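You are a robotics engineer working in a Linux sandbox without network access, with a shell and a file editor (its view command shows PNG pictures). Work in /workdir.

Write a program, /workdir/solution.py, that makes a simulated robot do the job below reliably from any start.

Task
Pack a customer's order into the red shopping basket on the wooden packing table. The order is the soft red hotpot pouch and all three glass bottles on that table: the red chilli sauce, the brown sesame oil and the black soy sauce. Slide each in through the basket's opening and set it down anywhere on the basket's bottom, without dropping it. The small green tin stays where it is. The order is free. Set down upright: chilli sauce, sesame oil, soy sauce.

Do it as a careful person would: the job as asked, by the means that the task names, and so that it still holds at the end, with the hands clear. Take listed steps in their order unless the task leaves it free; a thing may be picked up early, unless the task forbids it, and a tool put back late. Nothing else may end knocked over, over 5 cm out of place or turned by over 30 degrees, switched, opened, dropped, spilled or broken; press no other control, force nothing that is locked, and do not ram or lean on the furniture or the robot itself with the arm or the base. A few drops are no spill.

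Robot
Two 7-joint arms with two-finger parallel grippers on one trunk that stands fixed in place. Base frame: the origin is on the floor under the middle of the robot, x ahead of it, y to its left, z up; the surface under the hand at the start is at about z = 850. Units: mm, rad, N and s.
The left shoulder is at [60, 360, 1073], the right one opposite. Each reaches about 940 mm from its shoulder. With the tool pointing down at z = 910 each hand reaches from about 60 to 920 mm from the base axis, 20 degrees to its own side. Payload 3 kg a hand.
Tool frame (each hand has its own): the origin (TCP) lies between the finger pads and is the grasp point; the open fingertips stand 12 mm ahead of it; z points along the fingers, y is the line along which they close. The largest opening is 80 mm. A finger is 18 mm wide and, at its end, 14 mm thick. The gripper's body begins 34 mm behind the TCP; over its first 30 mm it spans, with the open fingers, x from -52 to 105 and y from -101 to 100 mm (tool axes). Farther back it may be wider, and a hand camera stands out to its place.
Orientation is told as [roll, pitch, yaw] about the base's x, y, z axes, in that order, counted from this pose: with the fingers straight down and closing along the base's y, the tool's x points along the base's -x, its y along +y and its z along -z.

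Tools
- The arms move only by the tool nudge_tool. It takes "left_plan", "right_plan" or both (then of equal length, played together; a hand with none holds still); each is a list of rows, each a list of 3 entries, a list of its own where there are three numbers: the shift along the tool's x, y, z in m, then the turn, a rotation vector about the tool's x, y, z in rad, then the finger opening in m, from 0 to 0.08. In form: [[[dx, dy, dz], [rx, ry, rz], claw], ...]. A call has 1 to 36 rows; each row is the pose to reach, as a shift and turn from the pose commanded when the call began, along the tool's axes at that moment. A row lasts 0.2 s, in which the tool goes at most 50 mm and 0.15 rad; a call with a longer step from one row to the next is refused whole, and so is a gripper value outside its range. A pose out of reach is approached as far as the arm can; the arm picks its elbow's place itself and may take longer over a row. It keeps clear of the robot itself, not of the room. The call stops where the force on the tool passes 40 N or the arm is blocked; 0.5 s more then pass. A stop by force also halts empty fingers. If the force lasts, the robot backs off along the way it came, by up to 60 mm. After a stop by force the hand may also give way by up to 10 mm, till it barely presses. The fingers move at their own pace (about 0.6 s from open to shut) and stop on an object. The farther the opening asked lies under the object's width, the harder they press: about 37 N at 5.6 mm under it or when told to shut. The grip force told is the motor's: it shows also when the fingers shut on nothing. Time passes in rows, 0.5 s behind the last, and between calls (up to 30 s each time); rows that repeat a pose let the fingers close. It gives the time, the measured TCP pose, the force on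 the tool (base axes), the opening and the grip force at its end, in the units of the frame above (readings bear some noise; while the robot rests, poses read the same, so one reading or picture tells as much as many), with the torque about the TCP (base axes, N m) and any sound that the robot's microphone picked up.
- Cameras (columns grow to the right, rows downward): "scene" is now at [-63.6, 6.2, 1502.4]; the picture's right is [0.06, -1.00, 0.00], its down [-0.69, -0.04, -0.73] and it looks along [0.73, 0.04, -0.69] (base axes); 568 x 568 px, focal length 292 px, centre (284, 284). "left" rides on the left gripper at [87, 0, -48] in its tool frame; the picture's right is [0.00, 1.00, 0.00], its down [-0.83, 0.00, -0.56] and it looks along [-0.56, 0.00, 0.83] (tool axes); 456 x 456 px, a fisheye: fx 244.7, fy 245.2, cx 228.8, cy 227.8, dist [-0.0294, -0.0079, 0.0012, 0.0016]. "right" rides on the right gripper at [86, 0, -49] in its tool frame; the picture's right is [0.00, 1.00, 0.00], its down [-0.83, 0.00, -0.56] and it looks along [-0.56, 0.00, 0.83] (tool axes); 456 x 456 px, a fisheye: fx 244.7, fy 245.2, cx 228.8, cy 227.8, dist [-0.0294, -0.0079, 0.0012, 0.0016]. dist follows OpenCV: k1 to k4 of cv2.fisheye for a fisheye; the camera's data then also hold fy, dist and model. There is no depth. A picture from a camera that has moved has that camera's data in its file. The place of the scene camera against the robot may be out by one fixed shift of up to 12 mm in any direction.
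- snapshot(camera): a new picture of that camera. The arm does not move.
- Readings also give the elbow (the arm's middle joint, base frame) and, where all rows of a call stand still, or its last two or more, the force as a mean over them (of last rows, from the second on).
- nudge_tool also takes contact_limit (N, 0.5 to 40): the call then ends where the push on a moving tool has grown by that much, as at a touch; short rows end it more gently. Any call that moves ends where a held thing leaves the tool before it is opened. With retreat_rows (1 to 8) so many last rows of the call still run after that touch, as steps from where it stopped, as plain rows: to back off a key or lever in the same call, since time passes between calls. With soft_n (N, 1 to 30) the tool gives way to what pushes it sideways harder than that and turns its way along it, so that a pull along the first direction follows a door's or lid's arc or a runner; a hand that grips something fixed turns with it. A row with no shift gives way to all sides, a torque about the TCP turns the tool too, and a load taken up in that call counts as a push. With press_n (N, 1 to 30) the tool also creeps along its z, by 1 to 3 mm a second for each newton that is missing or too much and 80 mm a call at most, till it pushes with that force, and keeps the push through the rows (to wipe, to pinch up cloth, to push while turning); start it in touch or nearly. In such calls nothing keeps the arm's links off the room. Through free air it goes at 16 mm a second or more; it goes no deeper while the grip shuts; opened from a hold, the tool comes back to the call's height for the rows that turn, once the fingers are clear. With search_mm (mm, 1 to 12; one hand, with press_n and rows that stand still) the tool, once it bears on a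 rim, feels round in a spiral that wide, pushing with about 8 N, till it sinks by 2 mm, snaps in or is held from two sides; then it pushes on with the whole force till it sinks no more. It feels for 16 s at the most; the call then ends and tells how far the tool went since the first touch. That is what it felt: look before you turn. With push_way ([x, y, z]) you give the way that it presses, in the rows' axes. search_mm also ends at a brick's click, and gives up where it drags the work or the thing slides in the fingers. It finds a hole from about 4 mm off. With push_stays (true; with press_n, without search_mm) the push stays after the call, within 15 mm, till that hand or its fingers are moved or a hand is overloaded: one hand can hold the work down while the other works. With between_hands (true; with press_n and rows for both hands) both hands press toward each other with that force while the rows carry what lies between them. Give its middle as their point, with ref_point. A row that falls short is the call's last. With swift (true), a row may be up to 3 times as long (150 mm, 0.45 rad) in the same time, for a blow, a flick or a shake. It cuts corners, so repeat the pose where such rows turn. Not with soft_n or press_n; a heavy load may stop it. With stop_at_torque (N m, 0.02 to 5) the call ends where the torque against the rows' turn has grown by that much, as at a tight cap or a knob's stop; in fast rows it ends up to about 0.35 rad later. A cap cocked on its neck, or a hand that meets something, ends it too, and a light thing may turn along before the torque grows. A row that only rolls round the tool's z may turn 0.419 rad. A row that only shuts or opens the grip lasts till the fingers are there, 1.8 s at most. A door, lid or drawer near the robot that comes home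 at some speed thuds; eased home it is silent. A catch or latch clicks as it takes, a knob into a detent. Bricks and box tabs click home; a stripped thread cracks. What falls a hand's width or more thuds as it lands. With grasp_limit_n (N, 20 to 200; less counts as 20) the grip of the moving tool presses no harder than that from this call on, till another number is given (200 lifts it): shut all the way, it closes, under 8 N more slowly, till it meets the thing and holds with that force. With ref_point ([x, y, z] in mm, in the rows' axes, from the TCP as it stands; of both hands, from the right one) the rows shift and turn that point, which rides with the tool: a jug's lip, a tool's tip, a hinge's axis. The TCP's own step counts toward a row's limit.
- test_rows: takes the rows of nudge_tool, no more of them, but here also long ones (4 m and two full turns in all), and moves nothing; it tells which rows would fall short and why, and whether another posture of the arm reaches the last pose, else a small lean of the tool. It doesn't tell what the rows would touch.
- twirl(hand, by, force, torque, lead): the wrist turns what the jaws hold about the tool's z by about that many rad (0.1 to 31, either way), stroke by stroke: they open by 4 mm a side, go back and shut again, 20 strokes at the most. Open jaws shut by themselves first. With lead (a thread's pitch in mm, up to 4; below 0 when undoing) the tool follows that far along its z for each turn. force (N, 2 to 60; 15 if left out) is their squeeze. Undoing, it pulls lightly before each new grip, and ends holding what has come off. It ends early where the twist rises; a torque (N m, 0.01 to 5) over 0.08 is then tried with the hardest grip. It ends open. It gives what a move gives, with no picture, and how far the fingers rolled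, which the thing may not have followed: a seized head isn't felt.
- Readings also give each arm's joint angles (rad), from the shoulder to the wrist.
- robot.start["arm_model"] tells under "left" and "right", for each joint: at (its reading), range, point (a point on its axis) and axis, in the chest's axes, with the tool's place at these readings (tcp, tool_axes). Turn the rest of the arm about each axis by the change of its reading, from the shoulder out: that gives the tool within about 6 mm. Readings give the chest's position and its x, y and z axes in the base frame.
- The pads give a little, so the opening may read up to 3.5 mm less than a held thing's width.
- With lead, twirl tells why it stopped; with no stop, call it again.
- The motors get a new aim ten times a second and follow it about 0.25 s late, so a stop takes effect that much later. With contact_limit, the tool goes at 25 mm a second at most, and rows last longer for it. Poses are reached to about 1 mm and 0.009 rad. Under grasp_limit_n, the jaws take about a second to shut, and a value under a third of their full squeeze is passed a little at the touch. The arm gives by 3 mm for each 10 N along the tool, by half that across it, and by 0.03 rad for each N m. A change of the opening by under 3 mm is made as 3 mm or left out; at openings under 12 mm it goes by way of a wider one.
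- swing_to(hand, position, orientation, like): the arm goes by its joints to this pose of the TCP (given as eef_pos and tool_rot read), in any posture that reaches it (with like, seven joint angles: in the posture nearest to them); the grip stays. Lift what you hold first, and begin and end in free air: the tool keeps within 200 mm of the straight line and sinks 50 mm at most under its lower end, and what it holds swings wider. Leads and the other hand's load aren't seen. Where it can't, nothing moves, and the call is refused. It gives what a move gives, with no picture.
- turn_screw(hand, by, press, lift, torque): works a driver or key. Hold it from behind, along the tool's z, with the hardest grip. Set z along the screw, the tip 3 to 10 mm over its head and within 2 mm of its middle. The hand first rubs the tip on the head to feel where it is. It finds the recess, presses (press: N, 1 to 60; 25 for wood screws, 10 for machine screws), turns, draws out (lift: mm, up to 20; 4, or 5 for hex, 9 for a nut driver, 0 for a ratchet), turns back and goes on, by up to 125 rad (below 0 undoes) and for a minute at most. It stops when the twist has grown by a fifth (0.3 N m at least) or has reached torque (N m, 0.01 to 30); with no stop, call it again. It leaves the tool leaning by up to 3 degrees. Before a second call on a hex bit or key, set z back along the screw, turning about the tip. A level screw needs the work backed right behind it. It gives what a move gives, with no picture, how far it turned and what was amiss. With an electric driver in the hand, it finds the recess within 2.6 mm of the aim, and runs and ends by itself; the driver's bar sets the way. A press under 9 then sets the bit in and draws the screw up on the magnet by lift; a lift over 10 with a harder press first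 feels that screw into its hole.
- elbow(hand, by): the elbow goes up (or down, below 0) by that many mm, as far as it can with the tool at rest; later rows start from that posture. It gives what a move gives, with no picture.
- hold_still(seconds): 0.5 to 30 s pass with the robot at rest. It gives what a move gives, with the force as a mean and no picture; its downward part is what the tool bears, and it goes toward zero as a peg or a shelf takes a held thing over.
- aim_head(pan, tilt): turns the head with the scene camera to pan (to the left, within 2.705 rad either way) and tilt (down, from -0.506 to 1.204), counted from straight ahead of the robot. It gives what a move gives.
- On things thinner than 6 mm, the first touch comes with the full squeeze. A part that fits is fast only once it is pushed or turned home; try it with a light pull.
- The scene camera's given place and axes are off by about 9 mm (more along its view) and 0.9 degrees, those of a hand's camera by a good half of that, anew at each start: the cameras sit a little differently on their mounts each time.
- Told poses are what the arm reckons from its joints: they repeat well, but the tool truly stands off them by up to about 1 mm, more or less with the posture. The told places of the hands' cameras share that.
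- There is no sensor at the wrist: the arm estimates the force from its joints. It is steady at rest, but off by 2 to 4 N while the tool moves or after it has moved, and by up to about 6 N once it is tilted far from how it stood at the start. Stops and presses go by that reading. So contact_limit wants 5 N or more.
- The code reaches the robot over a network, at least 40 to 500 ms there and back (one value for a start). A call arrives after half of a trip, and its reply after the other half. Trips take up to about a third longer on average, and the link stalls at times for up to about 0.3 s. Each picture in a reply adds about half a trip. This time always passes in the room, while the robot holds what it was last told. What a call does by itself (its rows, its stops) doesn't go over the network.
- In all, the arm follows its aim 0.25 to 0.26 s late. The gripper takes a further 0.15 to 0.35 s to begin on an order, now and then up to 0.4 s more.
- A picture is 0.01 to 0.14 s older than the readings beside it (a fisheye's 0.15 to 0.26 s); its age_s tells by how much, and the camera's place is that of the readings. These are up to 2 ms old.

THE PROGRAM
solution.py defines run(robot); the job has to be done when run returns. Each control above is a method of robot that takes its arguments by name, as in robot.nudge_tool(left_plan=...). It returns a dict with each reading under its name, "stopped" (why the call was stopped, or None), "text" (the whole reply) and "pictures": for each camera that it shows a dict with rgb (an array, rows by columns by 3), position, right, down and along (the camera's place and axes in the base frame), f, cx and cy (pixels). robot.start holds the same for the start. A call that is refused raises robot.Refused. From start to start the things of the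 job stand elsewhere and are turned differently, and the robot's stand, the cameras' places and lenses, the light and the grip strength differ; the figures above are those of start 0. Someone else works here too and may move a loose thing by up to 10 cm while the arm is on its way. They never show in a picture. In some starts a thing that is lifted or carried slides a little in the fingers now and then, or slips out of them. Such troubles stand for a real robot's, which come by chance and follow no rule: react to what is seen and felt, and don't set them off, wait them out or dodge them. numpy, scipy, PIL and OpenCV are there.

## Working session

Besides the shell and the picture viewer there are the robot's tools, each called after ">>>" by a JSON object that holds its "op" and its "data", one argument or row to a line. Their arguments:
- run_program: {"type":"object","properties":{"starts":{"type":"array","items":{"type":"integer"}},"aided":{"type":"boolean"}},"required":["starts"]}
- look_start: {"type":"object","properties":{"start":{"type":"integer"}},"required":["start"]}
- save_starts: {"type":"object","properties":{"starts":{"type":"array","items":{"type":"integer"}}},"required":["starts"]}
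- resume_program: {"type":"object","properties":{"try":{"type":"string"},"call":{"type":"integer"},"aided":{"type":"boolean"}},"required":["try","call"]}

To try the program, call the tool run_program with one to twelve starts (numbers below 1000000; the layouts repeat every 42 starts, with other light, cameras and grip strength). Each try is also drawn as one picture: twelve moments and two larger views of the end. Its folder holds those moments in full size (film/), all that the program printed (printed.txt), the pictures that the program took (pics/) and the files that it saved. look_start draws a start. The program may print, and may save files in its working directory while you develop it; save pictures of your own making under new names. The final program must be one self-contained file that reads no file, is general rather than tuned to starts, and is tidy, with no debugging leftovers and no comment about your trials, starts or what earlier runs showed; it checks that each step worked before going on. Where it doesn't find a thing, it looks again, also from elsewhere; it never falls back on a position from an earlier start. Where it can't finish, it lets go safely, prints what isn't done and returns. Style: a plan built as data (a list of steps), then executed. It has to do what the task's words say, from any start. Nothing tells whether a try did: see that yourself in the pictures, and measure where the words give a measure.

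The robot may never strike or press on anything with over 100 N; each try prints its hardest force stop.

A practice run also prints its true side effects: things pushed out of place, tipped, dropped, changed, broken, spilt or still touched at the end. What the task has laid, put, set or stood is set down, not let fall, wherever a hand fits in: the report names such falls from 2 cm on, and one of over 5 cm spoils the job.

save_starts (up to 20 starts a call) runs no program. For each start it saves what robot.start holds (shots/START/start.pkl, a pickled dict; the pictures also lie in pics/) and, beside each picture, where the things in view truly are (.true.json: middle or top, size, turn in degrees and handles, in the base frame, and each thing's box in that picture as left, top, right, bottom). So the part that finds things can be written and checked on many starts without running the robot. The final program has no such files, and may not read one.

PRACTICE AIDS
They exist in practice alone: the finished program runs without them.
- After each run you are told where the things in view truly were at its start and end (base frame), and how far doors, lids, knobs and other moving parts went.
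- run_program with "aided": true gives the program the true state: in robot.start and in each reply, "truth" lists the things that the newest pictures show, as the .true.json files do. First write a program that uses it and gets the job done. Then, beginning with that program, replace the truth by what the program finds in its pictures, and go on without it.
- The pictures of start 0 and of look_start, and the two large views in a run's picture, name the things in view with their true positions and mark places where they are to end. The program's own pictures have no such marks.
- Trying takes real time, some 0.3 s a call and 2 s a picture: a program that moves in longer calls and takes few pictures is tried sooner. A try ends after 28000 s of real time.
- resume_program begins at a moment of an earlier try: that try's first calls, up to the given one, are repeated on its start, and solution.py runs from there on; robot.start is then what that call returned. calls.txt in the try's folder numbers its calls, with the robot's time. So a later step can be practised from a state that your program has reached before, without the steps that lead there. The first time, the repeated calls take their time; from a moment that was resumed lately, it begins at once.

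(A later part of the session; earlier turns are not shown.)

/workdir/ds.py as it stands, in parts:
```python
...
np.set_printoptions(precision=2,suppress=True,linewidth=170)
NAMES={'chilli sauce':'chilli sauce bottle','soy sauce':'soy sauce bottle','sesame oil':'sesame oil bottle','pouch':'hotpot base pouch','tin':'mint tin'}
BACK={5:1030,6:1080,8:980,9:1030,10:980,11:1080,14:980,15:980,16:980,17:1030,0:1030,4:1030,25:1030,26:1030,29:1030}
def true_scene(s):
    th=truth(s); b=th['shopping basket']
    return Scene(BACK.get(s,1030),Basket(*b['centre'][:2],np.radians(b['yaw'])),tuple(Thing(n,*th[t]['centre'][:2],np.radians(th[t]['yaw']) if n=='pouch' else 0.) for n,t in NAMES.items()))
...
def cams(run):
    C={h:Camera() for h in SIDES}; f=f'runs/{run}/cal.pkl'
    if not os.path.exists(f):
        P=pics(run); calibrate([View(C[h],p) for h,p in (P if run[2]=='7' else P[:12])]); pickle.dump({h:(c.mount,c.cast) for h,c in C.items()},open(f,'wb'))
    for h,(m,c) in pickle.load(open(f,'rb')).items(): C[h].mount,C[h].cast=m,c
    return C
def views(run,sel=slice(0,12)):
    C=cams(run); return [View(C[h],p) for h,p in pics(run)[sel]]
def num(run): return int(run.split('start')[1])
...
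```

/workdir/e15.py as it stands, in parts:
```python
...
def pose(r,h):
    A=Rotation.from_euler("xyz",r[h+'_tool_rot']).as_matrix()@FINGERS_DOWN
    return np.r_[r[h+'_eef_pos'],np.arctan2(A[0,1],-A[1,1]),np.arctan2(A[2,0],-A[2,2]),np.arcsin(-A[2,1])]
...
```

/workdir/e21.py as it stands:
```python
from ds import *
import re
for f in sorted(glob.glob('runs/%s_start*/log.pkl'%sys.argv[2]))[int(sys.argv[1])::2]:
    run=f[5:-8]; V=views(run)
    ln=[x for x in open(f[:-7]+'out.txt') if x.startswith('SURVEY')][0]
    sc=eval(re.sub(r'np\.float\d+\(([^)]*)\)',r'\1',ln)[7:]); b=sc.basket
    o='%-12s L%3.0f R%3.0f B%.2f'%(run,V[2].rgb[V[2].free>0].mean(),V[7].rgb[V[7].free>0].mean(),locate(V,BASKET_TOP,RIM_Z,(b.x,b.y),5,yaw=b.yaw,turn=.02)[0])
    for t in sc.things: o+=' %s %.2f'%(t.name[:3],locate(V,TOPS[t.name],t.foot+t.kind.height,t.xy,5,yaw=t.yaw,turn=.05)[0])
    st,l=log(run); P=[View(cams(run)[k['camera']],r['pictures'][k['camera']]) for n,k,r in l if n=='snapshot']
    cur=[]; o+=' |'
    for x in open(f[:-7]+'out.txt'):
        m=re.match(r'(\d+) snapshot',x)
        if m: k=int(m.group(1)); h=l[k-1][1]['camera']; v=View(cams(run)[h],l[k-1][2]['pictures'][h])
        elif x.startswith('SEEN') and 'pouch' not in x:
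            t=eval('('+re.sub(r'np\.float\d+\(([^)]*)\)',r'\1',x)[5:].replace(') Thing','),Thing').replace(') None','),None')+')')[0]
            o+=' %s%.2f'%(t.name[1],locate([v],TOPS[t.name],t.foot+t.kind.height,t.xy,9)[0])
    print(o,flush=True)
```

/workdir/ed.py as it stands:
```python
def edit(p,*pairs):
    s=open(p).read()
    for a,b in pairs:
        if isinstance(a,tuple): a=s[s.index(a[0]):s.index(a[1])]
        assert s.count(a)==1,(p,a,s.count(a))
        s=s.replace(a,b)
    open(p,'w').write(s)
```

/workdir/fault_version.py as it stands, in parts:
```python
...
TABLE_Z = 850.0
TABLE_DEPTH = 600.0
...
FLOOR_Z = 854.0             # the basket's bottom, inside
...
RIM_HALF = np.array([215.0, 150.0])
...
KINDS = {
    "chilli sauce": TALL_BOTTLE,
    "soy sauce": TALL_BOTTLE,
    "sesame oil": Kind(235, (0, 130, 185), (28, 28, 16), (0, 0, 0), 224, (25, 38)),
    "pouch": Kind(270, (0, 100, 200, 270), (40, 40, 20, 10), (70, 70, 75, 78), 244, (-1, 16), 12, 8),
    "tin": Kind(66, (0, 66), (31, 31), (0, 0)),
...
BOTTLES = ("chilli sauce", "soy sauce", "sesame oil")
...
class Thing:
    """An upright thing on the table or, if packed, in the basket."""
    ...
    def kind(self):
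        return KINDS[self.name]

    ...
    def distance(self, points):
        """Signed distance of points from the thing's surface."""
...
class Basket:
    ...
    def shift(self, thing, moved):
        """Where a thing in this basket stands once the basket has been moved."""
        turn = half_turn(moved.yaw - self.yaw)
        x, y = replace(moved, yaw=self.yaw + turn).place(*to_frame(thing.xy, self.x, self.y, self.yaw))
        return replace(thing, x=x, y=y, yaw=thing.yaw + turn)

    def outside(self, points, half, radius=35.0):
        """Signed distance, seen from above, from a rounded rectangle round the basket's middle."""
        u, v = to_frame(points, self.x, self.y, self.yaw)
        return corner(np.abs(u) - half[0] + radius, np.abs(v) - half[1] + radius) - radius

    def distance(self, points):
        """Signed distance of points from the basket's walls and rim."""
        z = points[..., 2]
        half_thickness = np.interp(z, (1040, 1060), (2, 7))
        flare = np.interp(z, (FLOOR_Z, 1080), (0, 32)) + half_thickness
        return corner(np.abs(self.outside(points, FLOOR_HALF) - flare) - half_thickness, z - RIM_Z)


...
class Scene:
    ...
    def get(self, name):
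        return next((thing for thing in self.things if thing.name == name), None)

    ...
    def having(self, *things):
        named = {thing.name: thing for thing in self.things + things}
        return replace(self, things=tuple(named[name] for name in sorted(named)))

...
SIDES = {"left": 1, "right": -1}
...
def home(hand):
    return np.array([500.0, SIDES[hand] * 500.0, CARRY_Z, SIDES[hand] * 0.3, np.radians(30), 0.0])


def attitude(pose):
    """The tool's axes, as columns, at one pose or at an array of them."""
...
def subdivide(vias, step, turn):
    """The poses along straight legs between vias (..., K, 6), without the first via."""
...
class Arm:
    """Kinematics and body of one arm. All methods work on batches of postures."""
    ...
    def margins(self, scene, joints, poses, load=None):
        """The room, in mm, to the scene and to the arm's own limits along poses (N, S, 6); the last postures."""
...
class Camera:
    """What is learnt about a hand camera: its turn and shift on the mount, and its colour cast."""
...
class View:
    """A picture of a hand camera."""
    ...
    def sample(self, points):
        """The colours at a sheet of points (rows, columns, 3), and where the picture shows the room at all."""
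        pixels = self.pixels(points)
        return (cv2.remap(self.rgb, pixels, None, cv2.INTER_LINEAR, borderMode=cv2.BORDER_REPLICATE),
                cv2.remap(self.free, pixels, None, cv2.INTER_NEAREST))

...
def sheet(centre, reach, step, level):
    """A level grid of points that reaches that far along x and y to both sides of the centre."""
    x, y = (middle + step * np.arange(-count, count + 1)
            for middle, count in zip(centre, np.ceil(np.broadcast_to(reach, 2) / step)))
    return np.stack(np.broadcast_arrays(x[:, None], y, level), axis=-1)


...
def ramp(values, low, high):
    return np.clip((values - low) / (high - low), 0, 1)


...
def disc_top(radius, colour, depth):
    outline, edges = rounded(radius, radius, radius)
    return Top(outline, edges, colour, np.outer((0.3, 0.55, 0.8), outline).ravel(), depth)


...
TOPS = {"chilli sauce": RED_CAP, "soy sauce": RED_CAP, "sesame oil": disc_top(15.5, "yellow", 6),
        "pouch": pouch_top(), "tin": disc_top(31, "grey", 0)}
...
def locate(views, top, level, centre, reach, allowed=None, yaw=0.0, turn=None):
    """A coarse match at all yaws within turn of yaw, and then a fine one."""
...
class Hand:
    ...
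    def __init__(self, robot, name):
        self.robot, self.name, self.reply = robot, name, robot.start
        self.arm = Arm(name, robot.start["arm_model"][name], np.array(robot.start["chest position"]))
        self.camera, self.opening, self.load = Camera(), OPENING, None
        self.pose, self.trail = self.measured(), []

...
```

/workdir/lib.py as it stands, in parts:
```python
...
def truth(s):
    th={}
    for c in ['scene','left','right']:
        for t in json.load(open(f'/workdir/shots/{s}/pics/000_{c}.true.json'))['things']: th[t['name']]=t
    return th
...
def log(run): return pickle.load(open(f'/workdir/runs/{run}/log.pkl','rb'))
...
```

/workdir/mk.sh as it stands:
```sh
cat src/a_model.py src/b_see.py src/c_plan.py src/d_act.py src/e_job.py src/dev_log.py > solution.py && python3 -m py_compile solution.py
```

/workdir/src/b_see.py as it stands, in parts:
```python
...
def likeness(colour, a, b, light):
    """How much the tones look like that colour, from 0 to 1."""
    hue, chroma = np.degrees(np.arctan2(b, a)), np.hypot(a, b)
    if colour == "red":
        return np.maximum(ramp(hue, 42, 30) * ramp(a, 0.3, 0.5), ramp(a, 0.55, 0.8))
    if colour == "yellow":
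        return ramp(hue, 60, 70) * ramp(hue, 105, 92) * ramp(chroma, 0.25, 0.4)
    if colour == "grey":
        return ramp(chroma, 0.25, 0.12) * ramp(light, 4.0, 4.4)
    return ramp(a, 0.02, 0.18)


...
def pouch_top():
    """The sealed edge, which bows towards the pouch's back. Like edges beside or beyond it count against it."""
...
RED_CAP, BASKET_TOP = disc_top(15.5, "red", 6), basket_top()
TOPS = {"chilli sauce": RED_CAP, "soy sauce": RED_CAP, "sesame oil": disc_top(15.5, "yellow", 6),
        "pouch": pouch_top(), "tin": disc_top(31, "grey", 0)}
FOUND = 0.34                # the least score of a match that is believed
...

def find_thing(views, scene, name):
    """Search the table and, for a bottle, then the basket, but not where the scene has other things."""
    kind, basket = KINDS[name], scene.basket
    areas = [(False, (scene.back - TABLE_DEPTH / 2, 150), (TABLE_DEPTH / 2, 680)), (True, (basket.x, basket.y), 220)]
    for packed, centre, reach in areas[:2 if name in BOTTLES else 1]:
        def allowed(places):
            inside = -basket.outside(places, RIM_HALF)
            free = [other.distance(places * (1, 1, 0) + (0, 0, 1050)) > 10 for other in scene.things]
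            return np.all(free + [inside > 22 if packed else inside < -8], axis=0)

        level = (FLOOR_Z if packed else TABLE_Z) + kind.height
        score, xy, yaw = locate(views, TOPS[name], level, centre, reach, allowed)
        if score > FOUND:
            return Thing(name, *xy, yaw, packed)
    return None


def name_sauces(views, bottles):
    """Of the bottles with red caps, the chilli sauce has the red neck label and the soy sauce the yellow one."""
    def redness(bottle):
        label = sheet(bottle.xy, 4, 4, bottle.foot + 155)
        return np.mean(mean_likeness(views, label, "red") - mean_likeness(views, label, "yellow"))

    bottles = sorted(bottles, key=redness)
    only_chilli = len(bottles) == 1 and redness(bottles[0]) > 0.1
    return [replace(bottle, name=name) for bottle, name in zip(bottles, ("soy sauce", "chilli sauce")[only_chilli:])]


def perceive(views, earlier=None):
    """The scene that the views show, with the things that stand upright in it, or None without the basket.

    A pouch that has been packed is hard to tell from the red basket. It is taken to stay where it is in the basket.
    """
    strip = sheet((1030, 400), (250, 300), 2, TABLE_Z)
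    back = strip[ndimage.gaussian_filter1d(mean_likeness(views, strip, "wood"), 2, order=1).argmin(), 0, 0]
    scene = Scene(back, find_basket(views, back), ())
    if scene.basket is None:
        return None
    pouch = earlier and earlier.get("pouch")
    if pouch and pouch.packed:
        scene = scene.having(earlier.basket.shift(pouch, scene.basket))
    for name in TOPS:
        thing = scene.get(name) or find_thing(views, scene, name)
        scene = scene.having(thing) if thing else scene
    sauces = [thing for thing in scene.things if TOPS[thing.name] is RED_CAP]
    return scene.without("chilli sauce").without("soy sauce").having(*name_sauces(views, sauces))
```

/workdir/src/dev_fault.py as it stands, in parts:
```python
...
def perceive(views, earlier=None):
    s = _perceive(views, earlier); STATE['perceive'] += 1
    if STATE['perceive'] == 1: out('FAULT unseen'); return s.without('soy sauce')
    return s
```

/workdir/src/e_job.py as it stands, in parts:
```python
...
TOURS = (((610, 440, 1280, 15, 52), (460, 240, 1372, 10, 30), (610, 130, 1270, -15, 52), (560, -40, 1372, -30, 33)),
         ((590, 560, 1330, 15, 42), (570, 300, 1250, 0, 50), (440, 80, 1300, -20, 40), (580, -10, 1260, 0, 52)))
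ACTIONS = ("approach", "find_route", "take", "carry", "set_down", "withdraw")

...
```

```bash
cd /workdir; cat > e31.py <<'EOF'
from ds import *
exec(open('src/c_plan.py').read()+open('src/d_act.py').read()+open('src/e_job.py').read())
V=views('016_start1008',slice(0,22)); v0=V[2]
st,l=log('016_start1008')
# camera pose relative to the tool, from the home picture
R=attitude(home('left')); off=R.T@(v0.picture['position']-home('left')[:3]); ax={k:R.T@v0.picture[k] for k in ('right','down','along')}
def fake(pose):
    R=attitude(pose); p=dict(v0.picture); p['position']=pose[:3]+R@off
    for k in ax: p[k]=R@ax[k]
    return View(Camera(),p)
def tourviews(stops,homes=True):
    o=[]
    for h,s in SIDES.items():
        if homes: o.append(fake(home(h)))
        o+=[fake(np.array([x,s*y,z,s*np.radians(a),np.radians(b),0])) for x,y,z,a,b in stops]
    return o
def cover(W):
    P=sheet((640,250),(240,400),40,1085.); n=0
    for v in W:
        near=np.linalg.norm(P-v.picture['position'],axis=-1)<650
        n=n+np.all([v.sample(P+d)[1] for d in [(20,0,0),(-20,0,0),(0,20,0),(0,-20,0)]],axis=0)*near
    print('     '+' '.join('%3d'%(y/10) for y in P[0,::-1,1]))
    for i in range(len(P))[::-1]: print('%4d'%P[i,0,0],' '.join('%3d'%k for k in n[i,::-1]))
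if __name__=='__main__':
    for t in TOURS: cover(tourviews(t))
    print(np.array([[*truth(s)[NAMES[n]]['centre'][:2]] for s in range(30) for n in NAMES if NAMES[n] in truth(s)]).T.round().astype(int).min(axis=1))
EOF
python3 e31.py
```

```text
      65  61  57  53  49  45  41  37  33  29  25  21  17  13   9   5   1  -3  -7 -11 -15
 880   2   2   3   3   4   5   5   6   7   7   7   7   7   7   7   6   6   6   6   8   7
 840   2   3   3   4   4   5   6   6   7   7   7   7   7   8   8   6   6   6   6   8   8
 800   3   3   3   4   4   5   6   7   7   7   7   7   8   8   7   6   6   6   6   8   8
 760   3   3   3   4   4   5   7   7   7   7   7   8   8   8   7   6   6   6   6   8   8
 720   3   3   4   4   4   6   6   7   7   7   7   8   8   8   7   6   6   6   7   8   8
 680   3   3   4   4   4   6   6   5   4   5   5   6   8   8   8   6   6   6   7   8   8
 640   3   3   3   4   4   6   5   4   3   4   4   5   6   7   8   7   5   5   7   8   6
 600   2   2   3   3   4   4   4   4   3   3   4   5   6   6   6   5   4   5   6   6   6
 560   2   2   3   3   4   4   4   4   3   3   3   6   6   6   5   5   6   5   5   6   6
 520   2   2   3   3   3   3   3   3   3   2   2   4   5   5   5   5   6   5   5   4   5
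 480   2   2   3   3   3   3   3   2   2   2   3   3   4   3   5   5   6   5   5   4   3
 440   2   2   2   3   3   3   3   2   2   2   3   3   2   3   2   2   2   2   3   2   3
 400   1   1   2   2   3   3   3   2   2   2   2   2   3   1   1   2   2   2   1   1   3
      65  61  57  53  49  45  41  37  33  29  25  21  17  13   9   5   1  -3  -7 -11 -15
 880   3   3   3   3   4   5   6   6   7   7   7   7   8   7   6   6   6   6   6   7   7
 840   3   3   3   3   3   4   6   7   7   7   7   7   7   7   7   6   6   6   6   7   6
 800   3   3   3   3   3   3   6   7   7   7   7   7   7   6   7   6   6   6   6   7   6
 760   3   3   3   3   3   3   6   7   7   7   7   7   7   6   7   6   6   6   6   6   6
 720   3   3   3   3   3   3   5   7   7   7   7   7   7   6   6   6   6   6   6   6   7
 680   3   3   3   3   3   3   5   6   7   7   7   7   7   6   6   6   6   6   6   6   7
 640   2   3   3   3   3   3   4   4   6   7   7   7   6   5   5   6   6   6   6   4   5
 600   2   3   3   3   2   2   3   3   6   6   6   4   4   4   4   6   6   6   5   4   4
 560   1   3   3   2   2   3   3   3   5   6   4   3   3   3   3   6   8   6   3   3   3
 520   1   3   2   2   2   2   3   3   5   3   2   2   3   3   3   5   8   5   4   3   3
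 480   1   2   2   2   3   3   2   1   1   1   1   1   1   2   3   3   4   3   3   2   2
 440   1   2   2   1   1   1   1   0   1   1   1   1   1   2   2   2   2   2   2   2   2
 400   0   0   1   1   1   1   1   1   1   1   1   1   2   2   1   1   0   1   1   2   2
[ 412 -144]
```

```bash
cd /workdir; cat > e32.py <<'EOF'
from e31 import *
T1=((420,540,1372,0,25),(610,440,1280,15,52),(460,240,1372,10,30),(610,130,1270,-15,52),(560,-40,1372,-30,33))
T1b=((610,440,1280,15,52),(400,400,1372,0,25),(460,240,1372,10,30),(610,130,1270,-15,52),(560,-40,1372,-30,33),(400,110,1372,0,25))
T2=((590,560,1330,15,42),(420,540,1330,10,25),(570,300,1250,0,50),(420,280,1300,0,25),(440,80,1300,-20,40),(580,-10,1260,0,52))
for t in (T1b,T2): cover(tourviews(t))
arm=Arm('left',st['arm_model']['left'],np.array(st['chest position']))
sc=Scene(980,Basket(700,-250,0),tuple(Thing('soy sauce',x,y) for x in (420,520,620) for y in (0,200,400)))
for T in (TOURS[0],T1b,TOURS[1],T2):
    vias=np.array([home('left')]+[[x,y,z,np.radians(a),np.radians(b),0] for x,y,z,a,b in T]+[home('left')])
    q=arm.home_joints
    for a,b in zip(vias,vias[1:]):
        m,q=arm.margins(sc,q,subdivide(np.array([[a,b]]),20,.1)); q=q[0]; print(b[:3],m.min().round(),q)
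    print()
EOF
python3 e32.py
```

```text
      65  61  57  53  49  45  41  37  33  29  25  21  17  13   9   5   1  -3  -7 -11 -15
 880   2   2   3   3   4   5   5   6   7   7   7   7   7   7   7   6   6   6   6   8   7
 840   2   3   3   4   4   5   6   6   7   7   7   7   7   8   8   6   6   6   6   8   8
 800   4   4   4   5   4   5   6   7   8   9   9   9   9   9   8   7   8   7   7   9   9
 760   4   4   4   5   5   6   9   9   9   9   9  11  11  11  10   8   8   8   8  11  11
 720   4   4   5   5   6   8   8   9   9   9  10  11  11  11  10   9   8   9  10  11  11
 680   4   4   5   6   6   8   8   7   6   8   8   9  11  11  11   9  10   9  10  11  11
 640   4   4   5   6   6   8   7   6   6   7   7   8   9  10  11  11   9   9  10  11   9
 600   3   3   5   5   6   6   6   7   6   6   7   8   9   9   9   9   8   9  10   9   9
 560   3   3   5   5   6   6   6   6   6   6   6   9   9   9   8   9  10   9   8   9   9
 520   3   3   5   5   5   5   5   5   6   5   5   7   8   8   8   9  10   9   8   7   8
 480   3   3   5   5   5   5   5   4   5   5   6   6   7   6   8   9  10   9   8   7   6
 440   3   3   4   5   5   5   5   4   5   5   6   6   5   6   5   6   6   6   6   5   6
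 400   2   2   4   4   5   5   5   5   5   5   5   5   6   4   4   6   6   6   5   4   6
      65  61  57  53  49  45  41  37  33  29  25  21  17  13   9   5   1  -3  -7 -11 -15
 880   3   3   3   3   4   5   6   6   7   7   7   7   8   7   6   6   6   6   6   7   7
 840   3   3   3   3   3   4   6   7   7   7   7   7   7   7   7   6   6   6   6   7   6
 800   3   3   3   3   4   4   7   8   7   7   7   7   7   6   7   6   6   6   6   7   6
 760   3   4   4   4   4   5   8   8   8   8   7   7   7   7   7   6   6   6   6   7   7
 720   4   4   4   5   5   5   7   9   9   9   9   9   8   7   7   7   6   7   7   7   8
 680   4   4   5   5   5   5   7   8   9   9   9   9   9   7   7   7   8   8   7   7   8
 640   3   5   5   5   5   5   6   6   8   9   9   9   8   6   6   8   8   8   7   5   6
 600   4   5   5   5   4   4   5   5   8   8   8   6   6   5   6   8   8   8   7   5   6
 560   3   5   5   4   4   5   5   5   7   8   6   5   5   4   5   8  10   8   5   4   5
 520   3   5   4   4   4   4   5   5   7   5   4   4   5   4   5   7  10   7   6   4   5
 480   3   4   4   4   5   5   4   3   3   3   3   3   3   4   5   5   6   5   5   3   4
 440   3   4   4   3   3   3   3   2   3   3   3   3   3   4   4   4   4   4   4   4   4
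 400   2   2   3   3   3   3   3   2   2   3   3   3   4   4   4   3   2   3   4   4   4
[ 610.  440. 1280.] 24.0 [-0.3  -0.42  0.14  2.34 -0.11  0.32 -2.94]
[ 460.  240. 1372.] 26.0 [-0.13 -0.69  0.33  2.06  0.03  1.24 -2.79]
[ 610.  130. 1270.] 25.0 [-0.05 -0.31  0.42  2.24  0.01  0.28 -2.99]
[ 560.  -40. 1372.] 24.0 [ 0.08 -0.02  0.6   1.52 -0.09  1.07 -2.95]
[ 500.  500. 1372.] 27.0 [-0.29 -0.54 -0.02  2.01 -0.01  1.15 -3.14]

[ 610.  440. 1280.] 24.0 [-0.3  -0.42  0.14  2.34 -0.11  0.32 -2.94]
[ 400.  400. 1372.] 25.0 [-0.09 -0.83 -0.03  2.15  0.03  1.39 -3.26]
[ 460.  240. 1372.] 27.0 [-0.15 -0.69  0.34  2.06  0.05  1.24 -2.8 ]
[ 610.  130. 1270.] 25.0 [-0.07 -0.31  0.44  2.24  0.03  0.28 -3.01]
[ 560.  -40. 1372.] 24.0 [ 0.05 -0.03  0.64  1.53 -0.09  1.07 -2.95]
[ 400.  110. 1372.] 26.0 [ 0.02 -0.65  0.46  1.95  0.09  1.38 -2.69]
[ 500.  500. 1372.] 28.0 [-0.18 -0.54 -0.09  2.01 -0.07  1.15 -3.1 ]

[ 590.  560. 1330.] 25.0 [-0.24 -0.35 -0.12  2.06  0.04  0.7  -3.26]
[ 570.  300. 1250.] 27.0 [-0.11 -0.54  0.22  2.49  0.04  0.31 -3.04]
[ 440.   80. 1300.] 28.0 [ 0.18 -0.68  0.4   2.33  0.14  0.77 -2.98]
[ 580.  -10. 1260.] 21.0 [-0.6  -0.32  1.17  2.01 -0.42  0.54 -2.19]
[ 500.  500. 1372.] 25.0 [-0.28 -0.54 -0.02  2.01 -0.01  1.15 -3.14]

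[ 590.  560. 1330.] 25.0 [-0.24 -0.35 -0.12  2.06  0.04  0.7  -3.26]
[ 420.  540. 1330.] 26.0 [-0.27 -0.7  -0.16  2.18 -0.    1.23 -3.38]
[ 570.  300. 1250.] 26.0 [-0.14 -0.55  0.26  2.49  0.09  0.31 -3.08]
[ 420.  280. 1300.] 23.0 [-0.07 -0.85  0.21  2.34  0.12  1.21 -3.05]
[ 440.   80. 1300.] 27.0 [ 0.09 -0.71  0.46  2.33  0.23  0.78 -3.04]
[ 580.  -10. 1260.] 21.0 [-0.71 -0.43  1.24  2.02 -0.22  0.51 -2.33]
[ 500.  500. 1372.] 25.0 [-0.38 -0.54  0.05  2.01  0.04  1.15 -3.18]
```

```bash
cd /workdir; cat > e33.py <<'EOF'
from ds import *
import ds,re
RUNS2=sorted(f[5:-8] for f in glob.glob('runs/01[0-6]_start*/log.pkl') if f[5:8] in ('010','012','014','015','016'))
old=likeness
def like(colour,a,b,light):
    hue, chroma = np.degrees(np.arctan2(b, a)), np.hypot(a, b)
    if colour=='y1': return ramp(hue,54,62)*ramp(hue,105,92)*ramp(chroma,.12,.25)
    if colour=='y2': return ramp(hue,57,64)*ramp(hue,105,92)*ramp(chroma,.15,.3)
    return old(colour,a,b,light)
ds.likeness=like
VAR=[disc_top(15.5,'yellow',6),disc_top(15.5,'y1',6),disc_top(15.5,'y2',6),disc_top(15.5,'y2',14)]
for run in RUNS2[int(sys.argv[1])::2]:
    V=views(run,slice(2,12)); sc=true_scene(num(run)%42) if num(run)%42!=20 else None
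    if sc is None: continue
    t=sc.get('sesame oil'); o='%s %4d'%(run[:3],num(run))
    def allowed(places):
        inside=-sc.basket.outside(places,RIM_HALF)
        return np.all([x.distance(places*(1,1,0)+(0,0,1050))>10 for x in sc.things if x.name!='pouch' and x.name!='tin']+[inside<-8],axis=0)
    for top in VAR:
        a=locate(V,top,1085,t.xy,8)[0]; b,xy,_=locate(V,top,1085,(730,150),(320,680),allowed)
        o+=' | %.2f %.2f'%(a,b)
    print(o,flush=True)
EOF
(python3 e33.py 0 > p0.txt & python3 e33.py 1 > p1.txt; wait); cat p0.txt p1.txt | sort
```

```text
010    5 | 0.57 0.08 | 0.57 0.21 | 0.57 0.10 | 0.57 0.18
010    6 | 0.40 0.24 | 0.40 0.32 | 0.40 0.31 | 0.40 0.28
010    8 | 0.58 0.15 | 0.58 0.20 | 0.58 0.19 | 0.58 0.16
010    9 | 0.75 0.11 | 0.75 0.17 | 0.75 0.15 | 0.75 0.13
010   10 | 0.60 0.11 | 0.60 0.14 | 0.60 0.13 | 0.60 0.13
010   11 | 0.62 0.12 | 0.62 0.18 | 0.62 0.15 | 0.62 0.16
010   14 | 0.67 0.09 | 0.67 0.22 | 0.67 0.15 | 0.67 0.15
010   15 | 0.59 0.10 | 0.59 0.20 | 0.59 0.20 | 0.59 0.17
010   16 | 0.56 0.12 | 0.56 0.21 | 0.56 0.16 | 0.56 0.15
010   17 | 0.58 0.19 | 0.58 0.20 | 0.58 0.19 | 0.58 0.17
012    0 | 0.63 0.31 | 0.63 0.34 | 0.63 0.34 | 0.63 0.34
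012    1 | 0.49 0.08 | 0.49 0.18 | 0.49 0.15 | 0.49 0.18
012    2 | 0.65 0.13 | 0.65 0.18 | 0.65 0.17 | 0.65 0.14
012    3 | 0.52 0.13 | 0.52 0.18 | 0.52 0.17 | 0.52 0.17
014    4 | 0.69 0.14 | 0.69 0.20 | 0.69 0.17 | 0.69 0.21
014    7 | 0.57 0.12 | 0.57 0.19 | 0.57 0.15 | 0.57 0.15
014   12 | 0.65 0.18 | 0.65 0.22 | 0.65 0.22 | 0.65 0.19
014   13 | 0.40 0.05 | 0.45 0.15 | 0.45 0.12 | 0.45 0.13
014   18 | 0.68 0.06 | 0.68 0.11 | 0.68 0.10 | 0.68 0.09
014   19 | 0.48 0.11 | 0.48 0.21 | 0.48 0.18 | 0.48 0.17
014   22 | 0.39 0.15 | 0.39 0.18 | 0.39 0.17 | 0.39 0.15
014   23 | 0.55 0.18 | 0.55 0.21 | 0.55 0.20 | 0.55 0.17
014   25 | 0.43 0.08 | 0.43 0.18 | 0.43 0.12 | 0.43 0.13
015   24 | 0.42 0.29 | 0.50 0.33 | 0.50 0.32 | 0.50 0.27
015   26 | 0.59 0.06 | 0.59 0.10 | 0.59 0.08 | 0.59 0.09
015   27 | 0.65 0.16 | 0.65 0.18 | 0.65 0.16 | 0.65 0.19
015   28 | 0.56 0.13 | 0.56 0.20 | 0.56 0.17 | 0.56 0.21
015   29 | 0.46 0.23 | 0.46 0.26 | 0.46 0.25 | 0.46 0.21
015   47 | 0.58 0.13 | 0.58 0.22 | 0.58 0.18 | 0.58 0.20
015   48 | 0.55 0.19 | 0.55 0.26 | 0.55 0.23 | 0.55 0.22
015   50 | 0.57 0.15 | 0.57 0.20 | 0.57 0.19 | 0.57 0.17
015   55 | 0.54 0.28 | 0.54 0.28 | 0.54 0.28 | 0.54 0.27
015   67 | 0.65 0.05 | 0.65 0.18 | 0.65 0.12 | 0.65 0.11
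016 1008 | 0.21 0.25 | 0.55 0.44 | 0.55 0.37 | 0.55 0.39
016 1011 | 0.45 0.16 | 0.45 0.23 | 0.45 0.22 | 0.45 0.19
016 1013 | 0.57 0.08 | 0.57 0.19 | 0.57 0.16 | 0.57 0.17
```

```bash
cd /workdir; cat > e34.py <<'EOF'
from ds import *
import ds,re
RUNS2=sorted(f[5:-8] for f in glob.glob('runs/01[0-6]_start*/log.pkl') if f[5:8] in ('010','012','014','015','016'))
old=likeness
def like(colour,a,b,light):
    hue, chroma = np.degrees(np.arctan2(b, a)), np.hypot(a, b)
    if colour=='yellow': return ramp(hue,57,64)*ramp(hue,105,92)*ramp(chroma,.15,.3)
    if colour=='one': return np.ones_like(a)
    return old(colour,a,b,light)
ds.likeness=like
for run in RUNS2[int(sys.argv[1])::2]:
    V=views(run,slice(2,12)); sc=true_scene(num(run)%42) if num(run)%42!=20 else None
    if sc is None: continue
    o='%s %4d'%(run[:3],num(run))
    def allowed(places):
        inside=-sc.basket.outside(places,RIM_HALF)
        return np.all([x.distance(places*(1,1,0)+(0,0,1050))>10 for x in sc.things if x.name!='pouch' and x.name!='tin']+[inside<-8],axis=0)
    for n in ('chilli sauce','soy sauce','tin'):
        t=sc.get(n); o+=' %s(%d) %.2f/%.2f'%(n[:3],t.x,locate(V,TOPS[n],850+t.kind.height,t.xy,8)[0],locate(V,replace(TOPS[n],colour='one'),850+t.kind.height,t.xy,8)[0])
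    for n in ('soy sauce','sesame oil'):
        b,xy,_=locate(V,TOPS[n],850+KINDS[n].height,(730,150),(320,680),allowed); d=min((np.linalg.norm(t.xy-xy),t.name[:3]) for t in sc.things)
        c=locate(V,TOPS[n],854+KINDS[n].height,(sc.basket.x,sc.basket.y),220,lambda p:-sc.basket.outside(p,RIM_HALF)>22)[0]
        o+=' | false %.2f %s %3d bask %.2f'%(b,d[1],d[0],c)
    print(o,flush=True)
EOF
(python3 e34.py 0 > p0.txt & python3 e34.py 1 > p1.txt; wait); cat p0.txt p1.txt | sort
```

```text
010    5 chi(570) 0.80/0.80 soy(623) 0.80/0.80 tin(570) 0.71/0.71 | false 0.16 tin 271 bask 0.20 | false 0.10 ses  26 bask 0.00
010    6 chi(747) 0.73/0.73 soy(882) 0.75/0.75 tin(747) 0.59/0.59 | false 0.16 pou  51 bask 0.27 | false 0.31 ses  28 bask -0.00
010    8 chi(572) 0.77/0.77 soy(715) 0.74/0.74 tin(557) 0.71/0.71 | false 0.17 pou  58 bask 0.29 | false 0.19 pou  18 bask -0.00
010    9 chi(630) 0.73/0.73 soy(737) 0.71/0.71 tin(570) 0.62/0.62 | false 0.15 pou  45 bask 0.29 | false 0.15 soy  61 bask -0.00
010   10 chi(452) 0.75/0.75 soy(589) 0.73/0.73 tin(454) 0.52/0.52 | false 0.20 chi  26 bask 0.23 | false 0.13 pou  19 bask 0.00
010   11 chi(708) 0.74/0.74 soy(740) 0.77/0.77 tin(620) 0.64/0.64 | false 0.17 pou  59 bask 0.27 | false 0.15 ses  27 bask 0.00
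010   14 chi(501) 0.72/0.72 soy(743) 0.81/0.81 tin(520) 0.60/0.60 | false 0.16 pou  64 bask 0.18 | false 0.15 pou 546 bask -0.00
010   15 chi(569) 0.78/0.78 soy(697) 0.82/0.82 tin(569) 0.69/0.69 | false 0.22 pou  66 bask 0.27 | false 0.20 pou 348 bask -0.00
010   16 chi(577) 0.68/0.68 soy(605) 0.76/0.76 tin(520) 0.56/0.56 | false 0.15 pou  61 bask 0.34 | false 0.16 ses  28 bask -0.00
010   17 chi(515) 0.77/0.77 soy(755) 0.77/0.77 tin(709) 0.60/0.60 | false 0.17 pou  58 bask 0.31 | false 0.19 pou  16 bask -0.00
012    0 chi(661) 0.78/0.78 soy(765) 0.77/0.77 tin(570) 0.67/0.67 | false 0.20 pou  40 bask 0.30 | false 0.34 pou  16 bask 0.00
012    1 chi(564) 0.76/0.76 soy(897) 0.75/0.75 tin(710) 0.60/0.60 | false 0.12 pou  53 bask 0.22 | false 0.15 ses 425 bask -0.00
012    2 chi(512) 0.74/0.74 soy(708) 0.80/0.80 tin(520) 0.71/0.71 | false 0.18 pou  74 bask 0.34 | false 0.17 pou  19 bask -0.00
012    3 chi(520) 0.83/0.83 soy(697) 0.79/0.79 tin(520) 0.64/0.64 | false 0.18 pou  62 bask 0.25 | false 0.17 ses  26 bask 0.00
014    4 chi(771) 0.80/0.80 soy(943) 0.76/0.76 tin(719) 0.66/0.66 | false 0.17 tin 171 bask 0.22 | false 0.17 tin 442 bask -0.00
014    7 chi(570) 0.68/0.68 soy(806) 0.73/0.73 tin(570) 0.68/0.68 | false 0.12 pou  44 bask 0.22 | false 0.15 ses  78 bask 0.00
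014   12 chi(605) 0.72/0.72 soy(819) 0.78/0.78 tin(533) 0.65/0.65 | false 0.27 pou  71 bask 0.44 | false 0.22 pou  20 bask 0.00
014   13 chi(520) 0.64/0.64 soy(612) 0.78/0.78 tin(520) 0.62/0.62 | false 0.19 pou  54 bask 0.30 | false 0.12 pou 217 bask -0.00
014   18 chi(547) 0.73/0.73 soy(449) 0.70/0.70 tin(520) 0.66/0.66 | false 0.17 pou  62 bask 0.28 | false 0.10 pou  17 bask 0.00
014   19 chi(543) 0.57/0.57 soy(698) 0.47/0.47 tin(543) 0.46/0.46 | false 0.21 pou  66 bask 0.30 | false 0.18 ses  68 bask 0.00
014   22 chi(560) 0.73/0.73 soy(700) 0.68/0.68 tin(560) 0.54/0.54 | false 0.17 pou  61 bask 0.32 | false 0.17 pou  22 bask 0.00
014   23 chi(417) 0.71/0.71 soy(651) 0.80/0.80 tin(417) 0.43/0.43 | false 0.18 pou  63 bask 0.30 | false 0.20 pou  15 bask -0.00
014   25 chi(605) 0.76/0.76 soy(777) 0.75/0.75 tin(685) 0.58/0.58 | false 0.13 pou  69 bask 0.25 | false 0.12 chi 493 bask 0.00
015   24 chi(499) 0.77/0.77 soy(556) 0.79/0.79 tin(453) 0.47/0.47 | false 0.23 pou  69 bask 0.29 | false 0.32 pou  19 bask 0.00
015   26 chi(492) 0.68/0.68 soy(473) 0.76/0.76 tin(570) 0.51/0.51 | false 0.12 pou  65 bask 0.24 | false 0.08 ses  26 bask -0.00
015   27 chi(618) 0.76/0.76 soy(816) 0.69/0.69 tin(688) 0.57/0.57 | false 0.11 pou  48 bask 0.29 | false 0.16 soy  73 bask -0.00
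015   28 chi(506) 0.73/0.73 soy(897) 0.77/0.77 tin(620) 0.62/0.62 | false 0.11 soy 312 bask 0.29 | false 0.17 tin 470 bask -0.00
015   29 chi(581) 0.76/0.76 soy(877) 0.71/0.71 tin(570) 0.60/0.60 | false 0.20 pou  66 bask 0.23 | false 0.25 pou  23 bask 0.00
015   47 chi(570) 0.76/0.76 soy(623) 0.72/0.72 tin(570) 0.72/0.72 | false 0.17 tin 271 bask 0.26 | false 0.18 ses  51 bask 0.00
015   48 chi(747) 0.76/0.76 soy(882) 0.80/0.80 tin(747) 0.67/0.67 | false 0.20 pou  54 bask 0.28 | false 0.23 ses  27 bask -0.00
015   50 chi(572) 0.84/0.84 soy(715) 0.76/0.76 tin(557) 0.74/0.74 | false 0.19 pou  61 bask 0.29 | false 0.19 pou  23 bask -0.00
015   55 chi(520) 0.66/0.66 soy(612) 0.79/0.79 tin(520) 0.76/0.76 | false 0.21 pou  53 bask 0.27 | false 0.28 pou  17 bask -0.00
015   67 chi(605) 0.80/0.80 soy(777) 0.78/0.78 tin(685) 0.70/0.70 | false 0.16 chi 225 bask 0.26 | false 0.12 tin 394 bask 0.00
016 1008 chi(661) 0.73/0.73 soy(765) 0.69/0.69 tin(570) 0.56/0.56 | false 0.20 pou  62 bask 0.36 | false 0.37 ses  60 bask 0.00
016 1011 chi(520) 0.74/0.74 soy(697) 0.64/0.64 tin(520) 0.62/0.62 | false 0.19 pou  61 bask 0.24 | false 0.22 ses  77 bask 0.00
016 1013 chi(570) 0.79/0.79 soy(623) 0.81/0.81 tin(570) 0.71/0.71 | false 0.16 tin 264 bask 0.24 | false 0.16 ses  49 bask -0.00
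```

```bash
cd /workdir; grep -n -B3 -A3 "out of reach" runs/006_start0/out.txt | cut -c1-220 | head -40; ls runs/006_start0; grep -c . runs/006_start0/calls.txt; sed -n 1,6p runs/006_start0/calls.txt | cut -c1-300
```

```text
82-left -> [ 950.  300. 1255.] at [ 949.6  300.3 1254.8] rot err 0.004 q [-2.48, -1.424, 1.464, 0.862, 2.429, 0.278, -0.883] F [-3.3, 1.0, 3.9] gap 0.0 None [] 155.0
83-left -> [ 980.  300. 1255.] at [ 973.5  299.5 1255.2] rot err 0.004 q [-2.772, -1.482, 1.347, 0.445, 2.126, 0.192, -0.384] F [-3.2, 0.9, 4.8] gap 0.0 None [] 156.5
84-left -> [ 980.  300. 1320.] at [ 971.6  300.4 1285.9] rot err 0.004 q [-2.862, -1.569, 0.782, 0.452, 2.475, 0.323, -0.161] F [-5.1, -0.7, 3.2] gap 0.0 None [] 160.8
85:['left hand out of reach, approached as far as the arm can: row 17 (row 17: joint 1 at its end (1 is at the shoulder); short by 3.0 mm and 0.0 rad)']
86-PROBE deep 980 [ 971.6  300.4 1285.9] [-5.1, -0.7, 3.2] [-0.05, -0.06, 0.62] False [-2.862, -1.569, 0.782, 0.452, 2.475, 0.323, -0.161]
87-left -> [ 980.  300. 1255.] at [ 973.2  299.6 1276. ] rot err 0.005 q [-2.859, -1.595, 0.757, 0.469, 2.505, 0.318, -0.161] F [-2.6, -0.5, 3.1] gap 0.0 None [] 161.9
88:['left hand out of reach, approached as far as the arm can: row 1 (row 1: joint 1 at its end (1 is at the shoulder); short by 22.0 mm and 0.0 rad)']
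calls.txt
film
film.png
log.pkl
out.txt
pics
printed.txt
solution.py
62
1 2.1 s nudge_tool
2 4.6 s nudge_tool
3 9.8 s swing_to
4 15.1 s swing_to
5 18.2 s nudge_tool
6 23.4 s swing_to
```

```bash
cd /workdir; python3 - <<'EOF'
from ed import edit
edit('src/b_see.py',
 ('return ramp(hue, 60, 70) * ramp(hue, 105, 92) * ramp(chroma, 0.25, 0.4)','return ramp(hue, 57, 64) * ramp(hue, 105, 92) * ramp(chroma, 0.15, 0.3)'),
 ('''TOPS = {"chilli sauce": RED_CAP, "soy sauce": RED_CAP, "sesame oil": disc_top(15.5, "yellow", 6),
        "pouch": pouch_top(), "tin": disc_top(31, "grey", 0)}''',
  '''TOPS = {"chilli sauce": RED_CAP, "soy sauce": RED_CAP, "pouch": pouch_top(),
        "sesame oil": disc_top(15.5, "yellow", 6), "tin": disc_top(31, "grey", 0)}'''),
 (('def find_thing','def name_sauces'),'''def find_thing(views, scene, name, packed):
    """Search the table or, if packed, the basket for a thing, but not where the scene has other things."""
    def allowed(places):
        inside = -scene.basket.outside(places, RIM_HALF)
        free = [other.distance(places * (1, 1, 0) + (0, 0, TABLE_Z + 100)) > 10 for other in scene.things]
        return np.all(free + [inside > 22 if packed else inside < -8], axis=0)

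    if packed:
        level, centre, reach = FLOOR_Z, (scene.basket.x, scene.basket.y), 220
    else:
        level, centre, reach = TABLE_Z, (scene.back - TABLE_DEPTH / 2, 150), (TABLE_DEPTH / 2, 680)
    score, xy, yaw = locate(views, TOPS[name], level + KINDS[name].height, centre, reach, allowed)
    return Thing(name, *xy, yaw, packed) if score > FOUND else None


'''),
 (('    pouch = earlier and earlier.get("pouch")','    sauces = [thing'),'''    packed = [thing.name for thing in earlier.things if thing.packed] if earlier else []
    if "pouch" in packed:
        scene = scene.having(earlier.basket.shift(earlier.get("pouch"), scene.basket))
    for name in TOPS:
        thing = scene.get(name) or find_thing(views, scene, name, name in packed)
        if thing is None and name in BOTTLES:
            thing = find_thing(views, scene, name, name not in packed)
        scene = scene.having(thing) if thing else scene
'''),
 ('''    A pouch that has been packed is hard to tell from the red basket. It is taken to stay where it is in the basket.
''','''    A bottle is first looked for where the earlier scene had it, on the table or in the basket. A pouch that has been
    packed is hard to tell from the red basket, and is taken to stay where it is in the basket.
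'''))
edit('src/e_job.py',
 (('TOURS = ','ACTIONS = '),'''TOURS = (((610, 440, 1280, 15, 52), (400, 400, 1372, 0, 25), (460, 240, 1372, 10, 30),
          (610, 130, 1270, -15, 52), (560, -40, 1372, -30, 33), (400, 110, 1372, 0, 25)),
         ((590, 560, 1330, 15, 42), (420, 540, 1330, 10, 25), (570, 300, 1250, 0, 50),
          (420, 280, 1300, 0, 25), (440, 80, 1300, -20, 40), (580, -10, 1260, 0, 52)))
'''))
EOF
sh mk.sh; cat > e35.py <<'EOF'
from ds import *
RUNS2=sorted(f[5:-8] for f in glob.glob('runs/01[0-6]_start*/log.pkl') if f[5:8] in ('010','012','014','015','016'))
for run in RUNS2[int(sys.argv[1])::2]:
    if num(run)%42==20: continue
    t=true_scene(num(run)%42); o=''
    for sel in (slice(2,12),):
        sc=perceive(views(run,sel)); o+=' '+str([int(np.linalg.norm(sc.get(a.name).xy-a.xy)) if sc.get(a.name) else None for a in t.things])
    print(run,o,flush=True)
EOF
(python3 e35.py 0 > p0.txt & python3 e35.py 1 > p1.txt; wait); cat p0.txt p1.txt | sort | paste - - 
```

```text
010_start10  [2, 1, 2, 2, 1]	010_start11  [1, 1, 0, 3, 0]
010_start14  [0, 1, 0, 2, 2]	010_start15  [1, 0, 1, 2, 0]
010_start16  [0, 1, 0, 1, 1]	010_start17  [0, 2, 2, 5, 1]
010_start5  [0, 0, 2, 2, 2]	010_start6  [0, 1, 1, 4, 1]
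010_start8  [0, 1, 2, 1, 0]	010_start9  [0, 0, 1, 1, 1]
012_start0  [0, 0, 1, 6, 1]	012_start1  [0, 1, 1, 3, 1]
012_start2  [2, 1, 3, 1, 1]	012_start3  [0, 1, 1, 2, 0]
014_start12  [1, 1, 0, 0, 1]	014_start13  [0, 0, 1, 3, 1]
014_start18  [0, 1, 3, 1, 0]	014_start19  [3, 7, 5, None, 5]
014_start22  [1, 1, 2, 3, 0]	014_start23  [1, 1, 2, 2, 1]
014_start25  [0, 0, 1, 1, 1]	014_start4  [0, 0, 1, 2, 1]
014_start7  [1, 1, 1, 1, 2]	015_start24  [1, 2, 0, 3, 1]
015_start26  [0, 0, 0, 18, 0]	015_start27  [0, 2, 3, 7, 0]
015_start28  [0, 0, 0, 1, 1]	015_start29  [1, 2, 1, 1, 1]
015_start47  [1, 1, 1, 0, 2]	015_start48  [1, 1, 3, 3, 2]
015_start50  [0, 0, 2, 1, 0]	015_start55  [0, 0, 0, 3, 1]
015_start67  [1, 1, 0, 2, 1]	016_start1008  [1, 1, 3, 4, 1]
016_start1011  [1, 2, 4, 4, 2]	016_start1013  [2, 2, 2, 2, 0]
```

```bash
cd /workdir; grep -c "dev_fault\|FAULT" solution.py; grep -n "TOURS = " -A4 solution.py; cat > e36.py <<'EOF'
from ds import *
for run in ('015_start26','014_start19','015_start27'):
    t=true_scene(num(run)%42); p=t.get('pouch')
    for sel in (slice(0,12),slice(2,12)):
        V=views(run,sel); sc=perceive(V); q=sc.get('pouch')
        print(run,sel,p.xy,round(p.yaw,2),'found',q and (q.xy,round(q.yaw,2)),'true-place score',locate(V,TOPS['pouch'],1120,p.xy,5,yaw=p.yaw,turn=.05), 'mounts',[ (c.mount*[1e3,1e3,1e3,1,1,1]).round(0) for c in cams(run).values()])
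EOF
python3 e36.py
```

```text
0
997:TOURS = (((610, 440, 1280, 15, 52), (400, 400, 1372, 0, 25), (460, 240, 1372, 10, 30),
998-          (610, 130, 1270, -15, 52), (560, -40, 1372, -30, 33), (400, 110, 1372, 0, 25)),
999-         ((590, 560, 1330, 15, 42), (420, 540, 1330, 10, 25), (570, 300, 1250, 0, 50),
1000-          (420, 280, 1300, 0, 25), (440, 80, 1300, -20, 40), (580, -10, 1260, 0, 52)))
1001-ACTIONS = ("approach", "find_route", "take", "carry", "set_down", "withdraw")
015_start26 slice(0, 12, None) [750. -15.] 0.0 found (array([743.86,   2.2 ]), np.float64(-3.12)) true-place score (np.float32(0.63651437), array([751.5, -16.5]), np.float64(-0.0008315780902171666)) mounts [array([ 3., -0., -4., -1., -5., -1.]), array([ 5.,  1., -5.,  2., -3., -4.])]
015_start26 slice(2, 12, None) [750. -15.] 0.0 found (array([742.86,   2.2 ]), np.float64(-3.12)) true-place score (np.float32(0.6065554), array([750.5, -17. ]), np.float64(0.005314474648505683)) mounts [array([ 3., -0., -4., -1., -5., -1.]), array([ 5.,  1., -5.,  2., -3., -4.])]
014_start19 slice(0, 12, None) [723. 150.] 0.0 found (array([723.48, 156.93]), np.float64(0.0)) true-place score (np.float32(0.38303506), array([722.5, 157. ]), np.float64(-0.0008315780902171666)) mounts [array([ 1.,  8., -1.,  1.,  5., -8.]), array([ 8., -4., 10.,  2.,  5., -7.])]
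014_start19 slice(2, 12, None) [723. 150.] 0.0 found None true-place score (np.float32(0.36318207), array([723.5, 156. ]), np.float64(0.00941184314098759)) mounts [array([ 1.,  8., -1.,  1.,  5., -8.]), array([ 8., -4., 10.,  2.,  5., -7.])]
015_start27 slice(0, 12, None) [853. 192.] -0.02 found (array([843.12, 190.67]), np.float64(-0.01)) true-place score (np.float32(0.674331), array([843. , 190.5]), np.float64(-0.008041449378955706)) mounts [array([ 4.,  0., -1.,  4., -3., 18.]), array([-6., -0.,  2., -0.,  0.,  5.])]
015_start27 slice(2, 12, None) [853. 192.] -0.02 found (array([846.09, 190.67]), np.float64(-0.01)) true-place score (np.float32(0.7110867), array([845. , 190.5]), np.float64(-0.008041449378955706)) mounts [array([ 4.,  0., -1.,  4., -3., 18.]), array([-6., -0.,  2., -0.,  0.,  5.])]
```

```bash
cd /workdir; python3 - <<'EOF'
from ed import edit
edit('ds.py',("(P if run[2]=='7' else P[:12])","(P if run[:3]=='007' else P[:nviews(run)])"),
 ("def views(run,sel=slice(0,12)):\n    C=cams(run);","def nviews(run): return 12 if int(run[:3])<17 else 16\ndef views(run,sel=None):\n    sel=sel or slice(0,nviews(run)); C=cams(run);"))
edit('e21.py',("V[7].rgb[V[7].free>0]","V[-5].rgb[V[-5].free>0]"))
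EOF
sh mk.sh; python3 -c "print([ (s,s%42) for s in (19,27,1008,5054,77764,420009,900014,31345)])"
```

```text
[(19, 19), (27, 27), (1008, 0), (5054, 14), (77764, 22), (420009, 9), (900014, 38), (31345, 13)]
```

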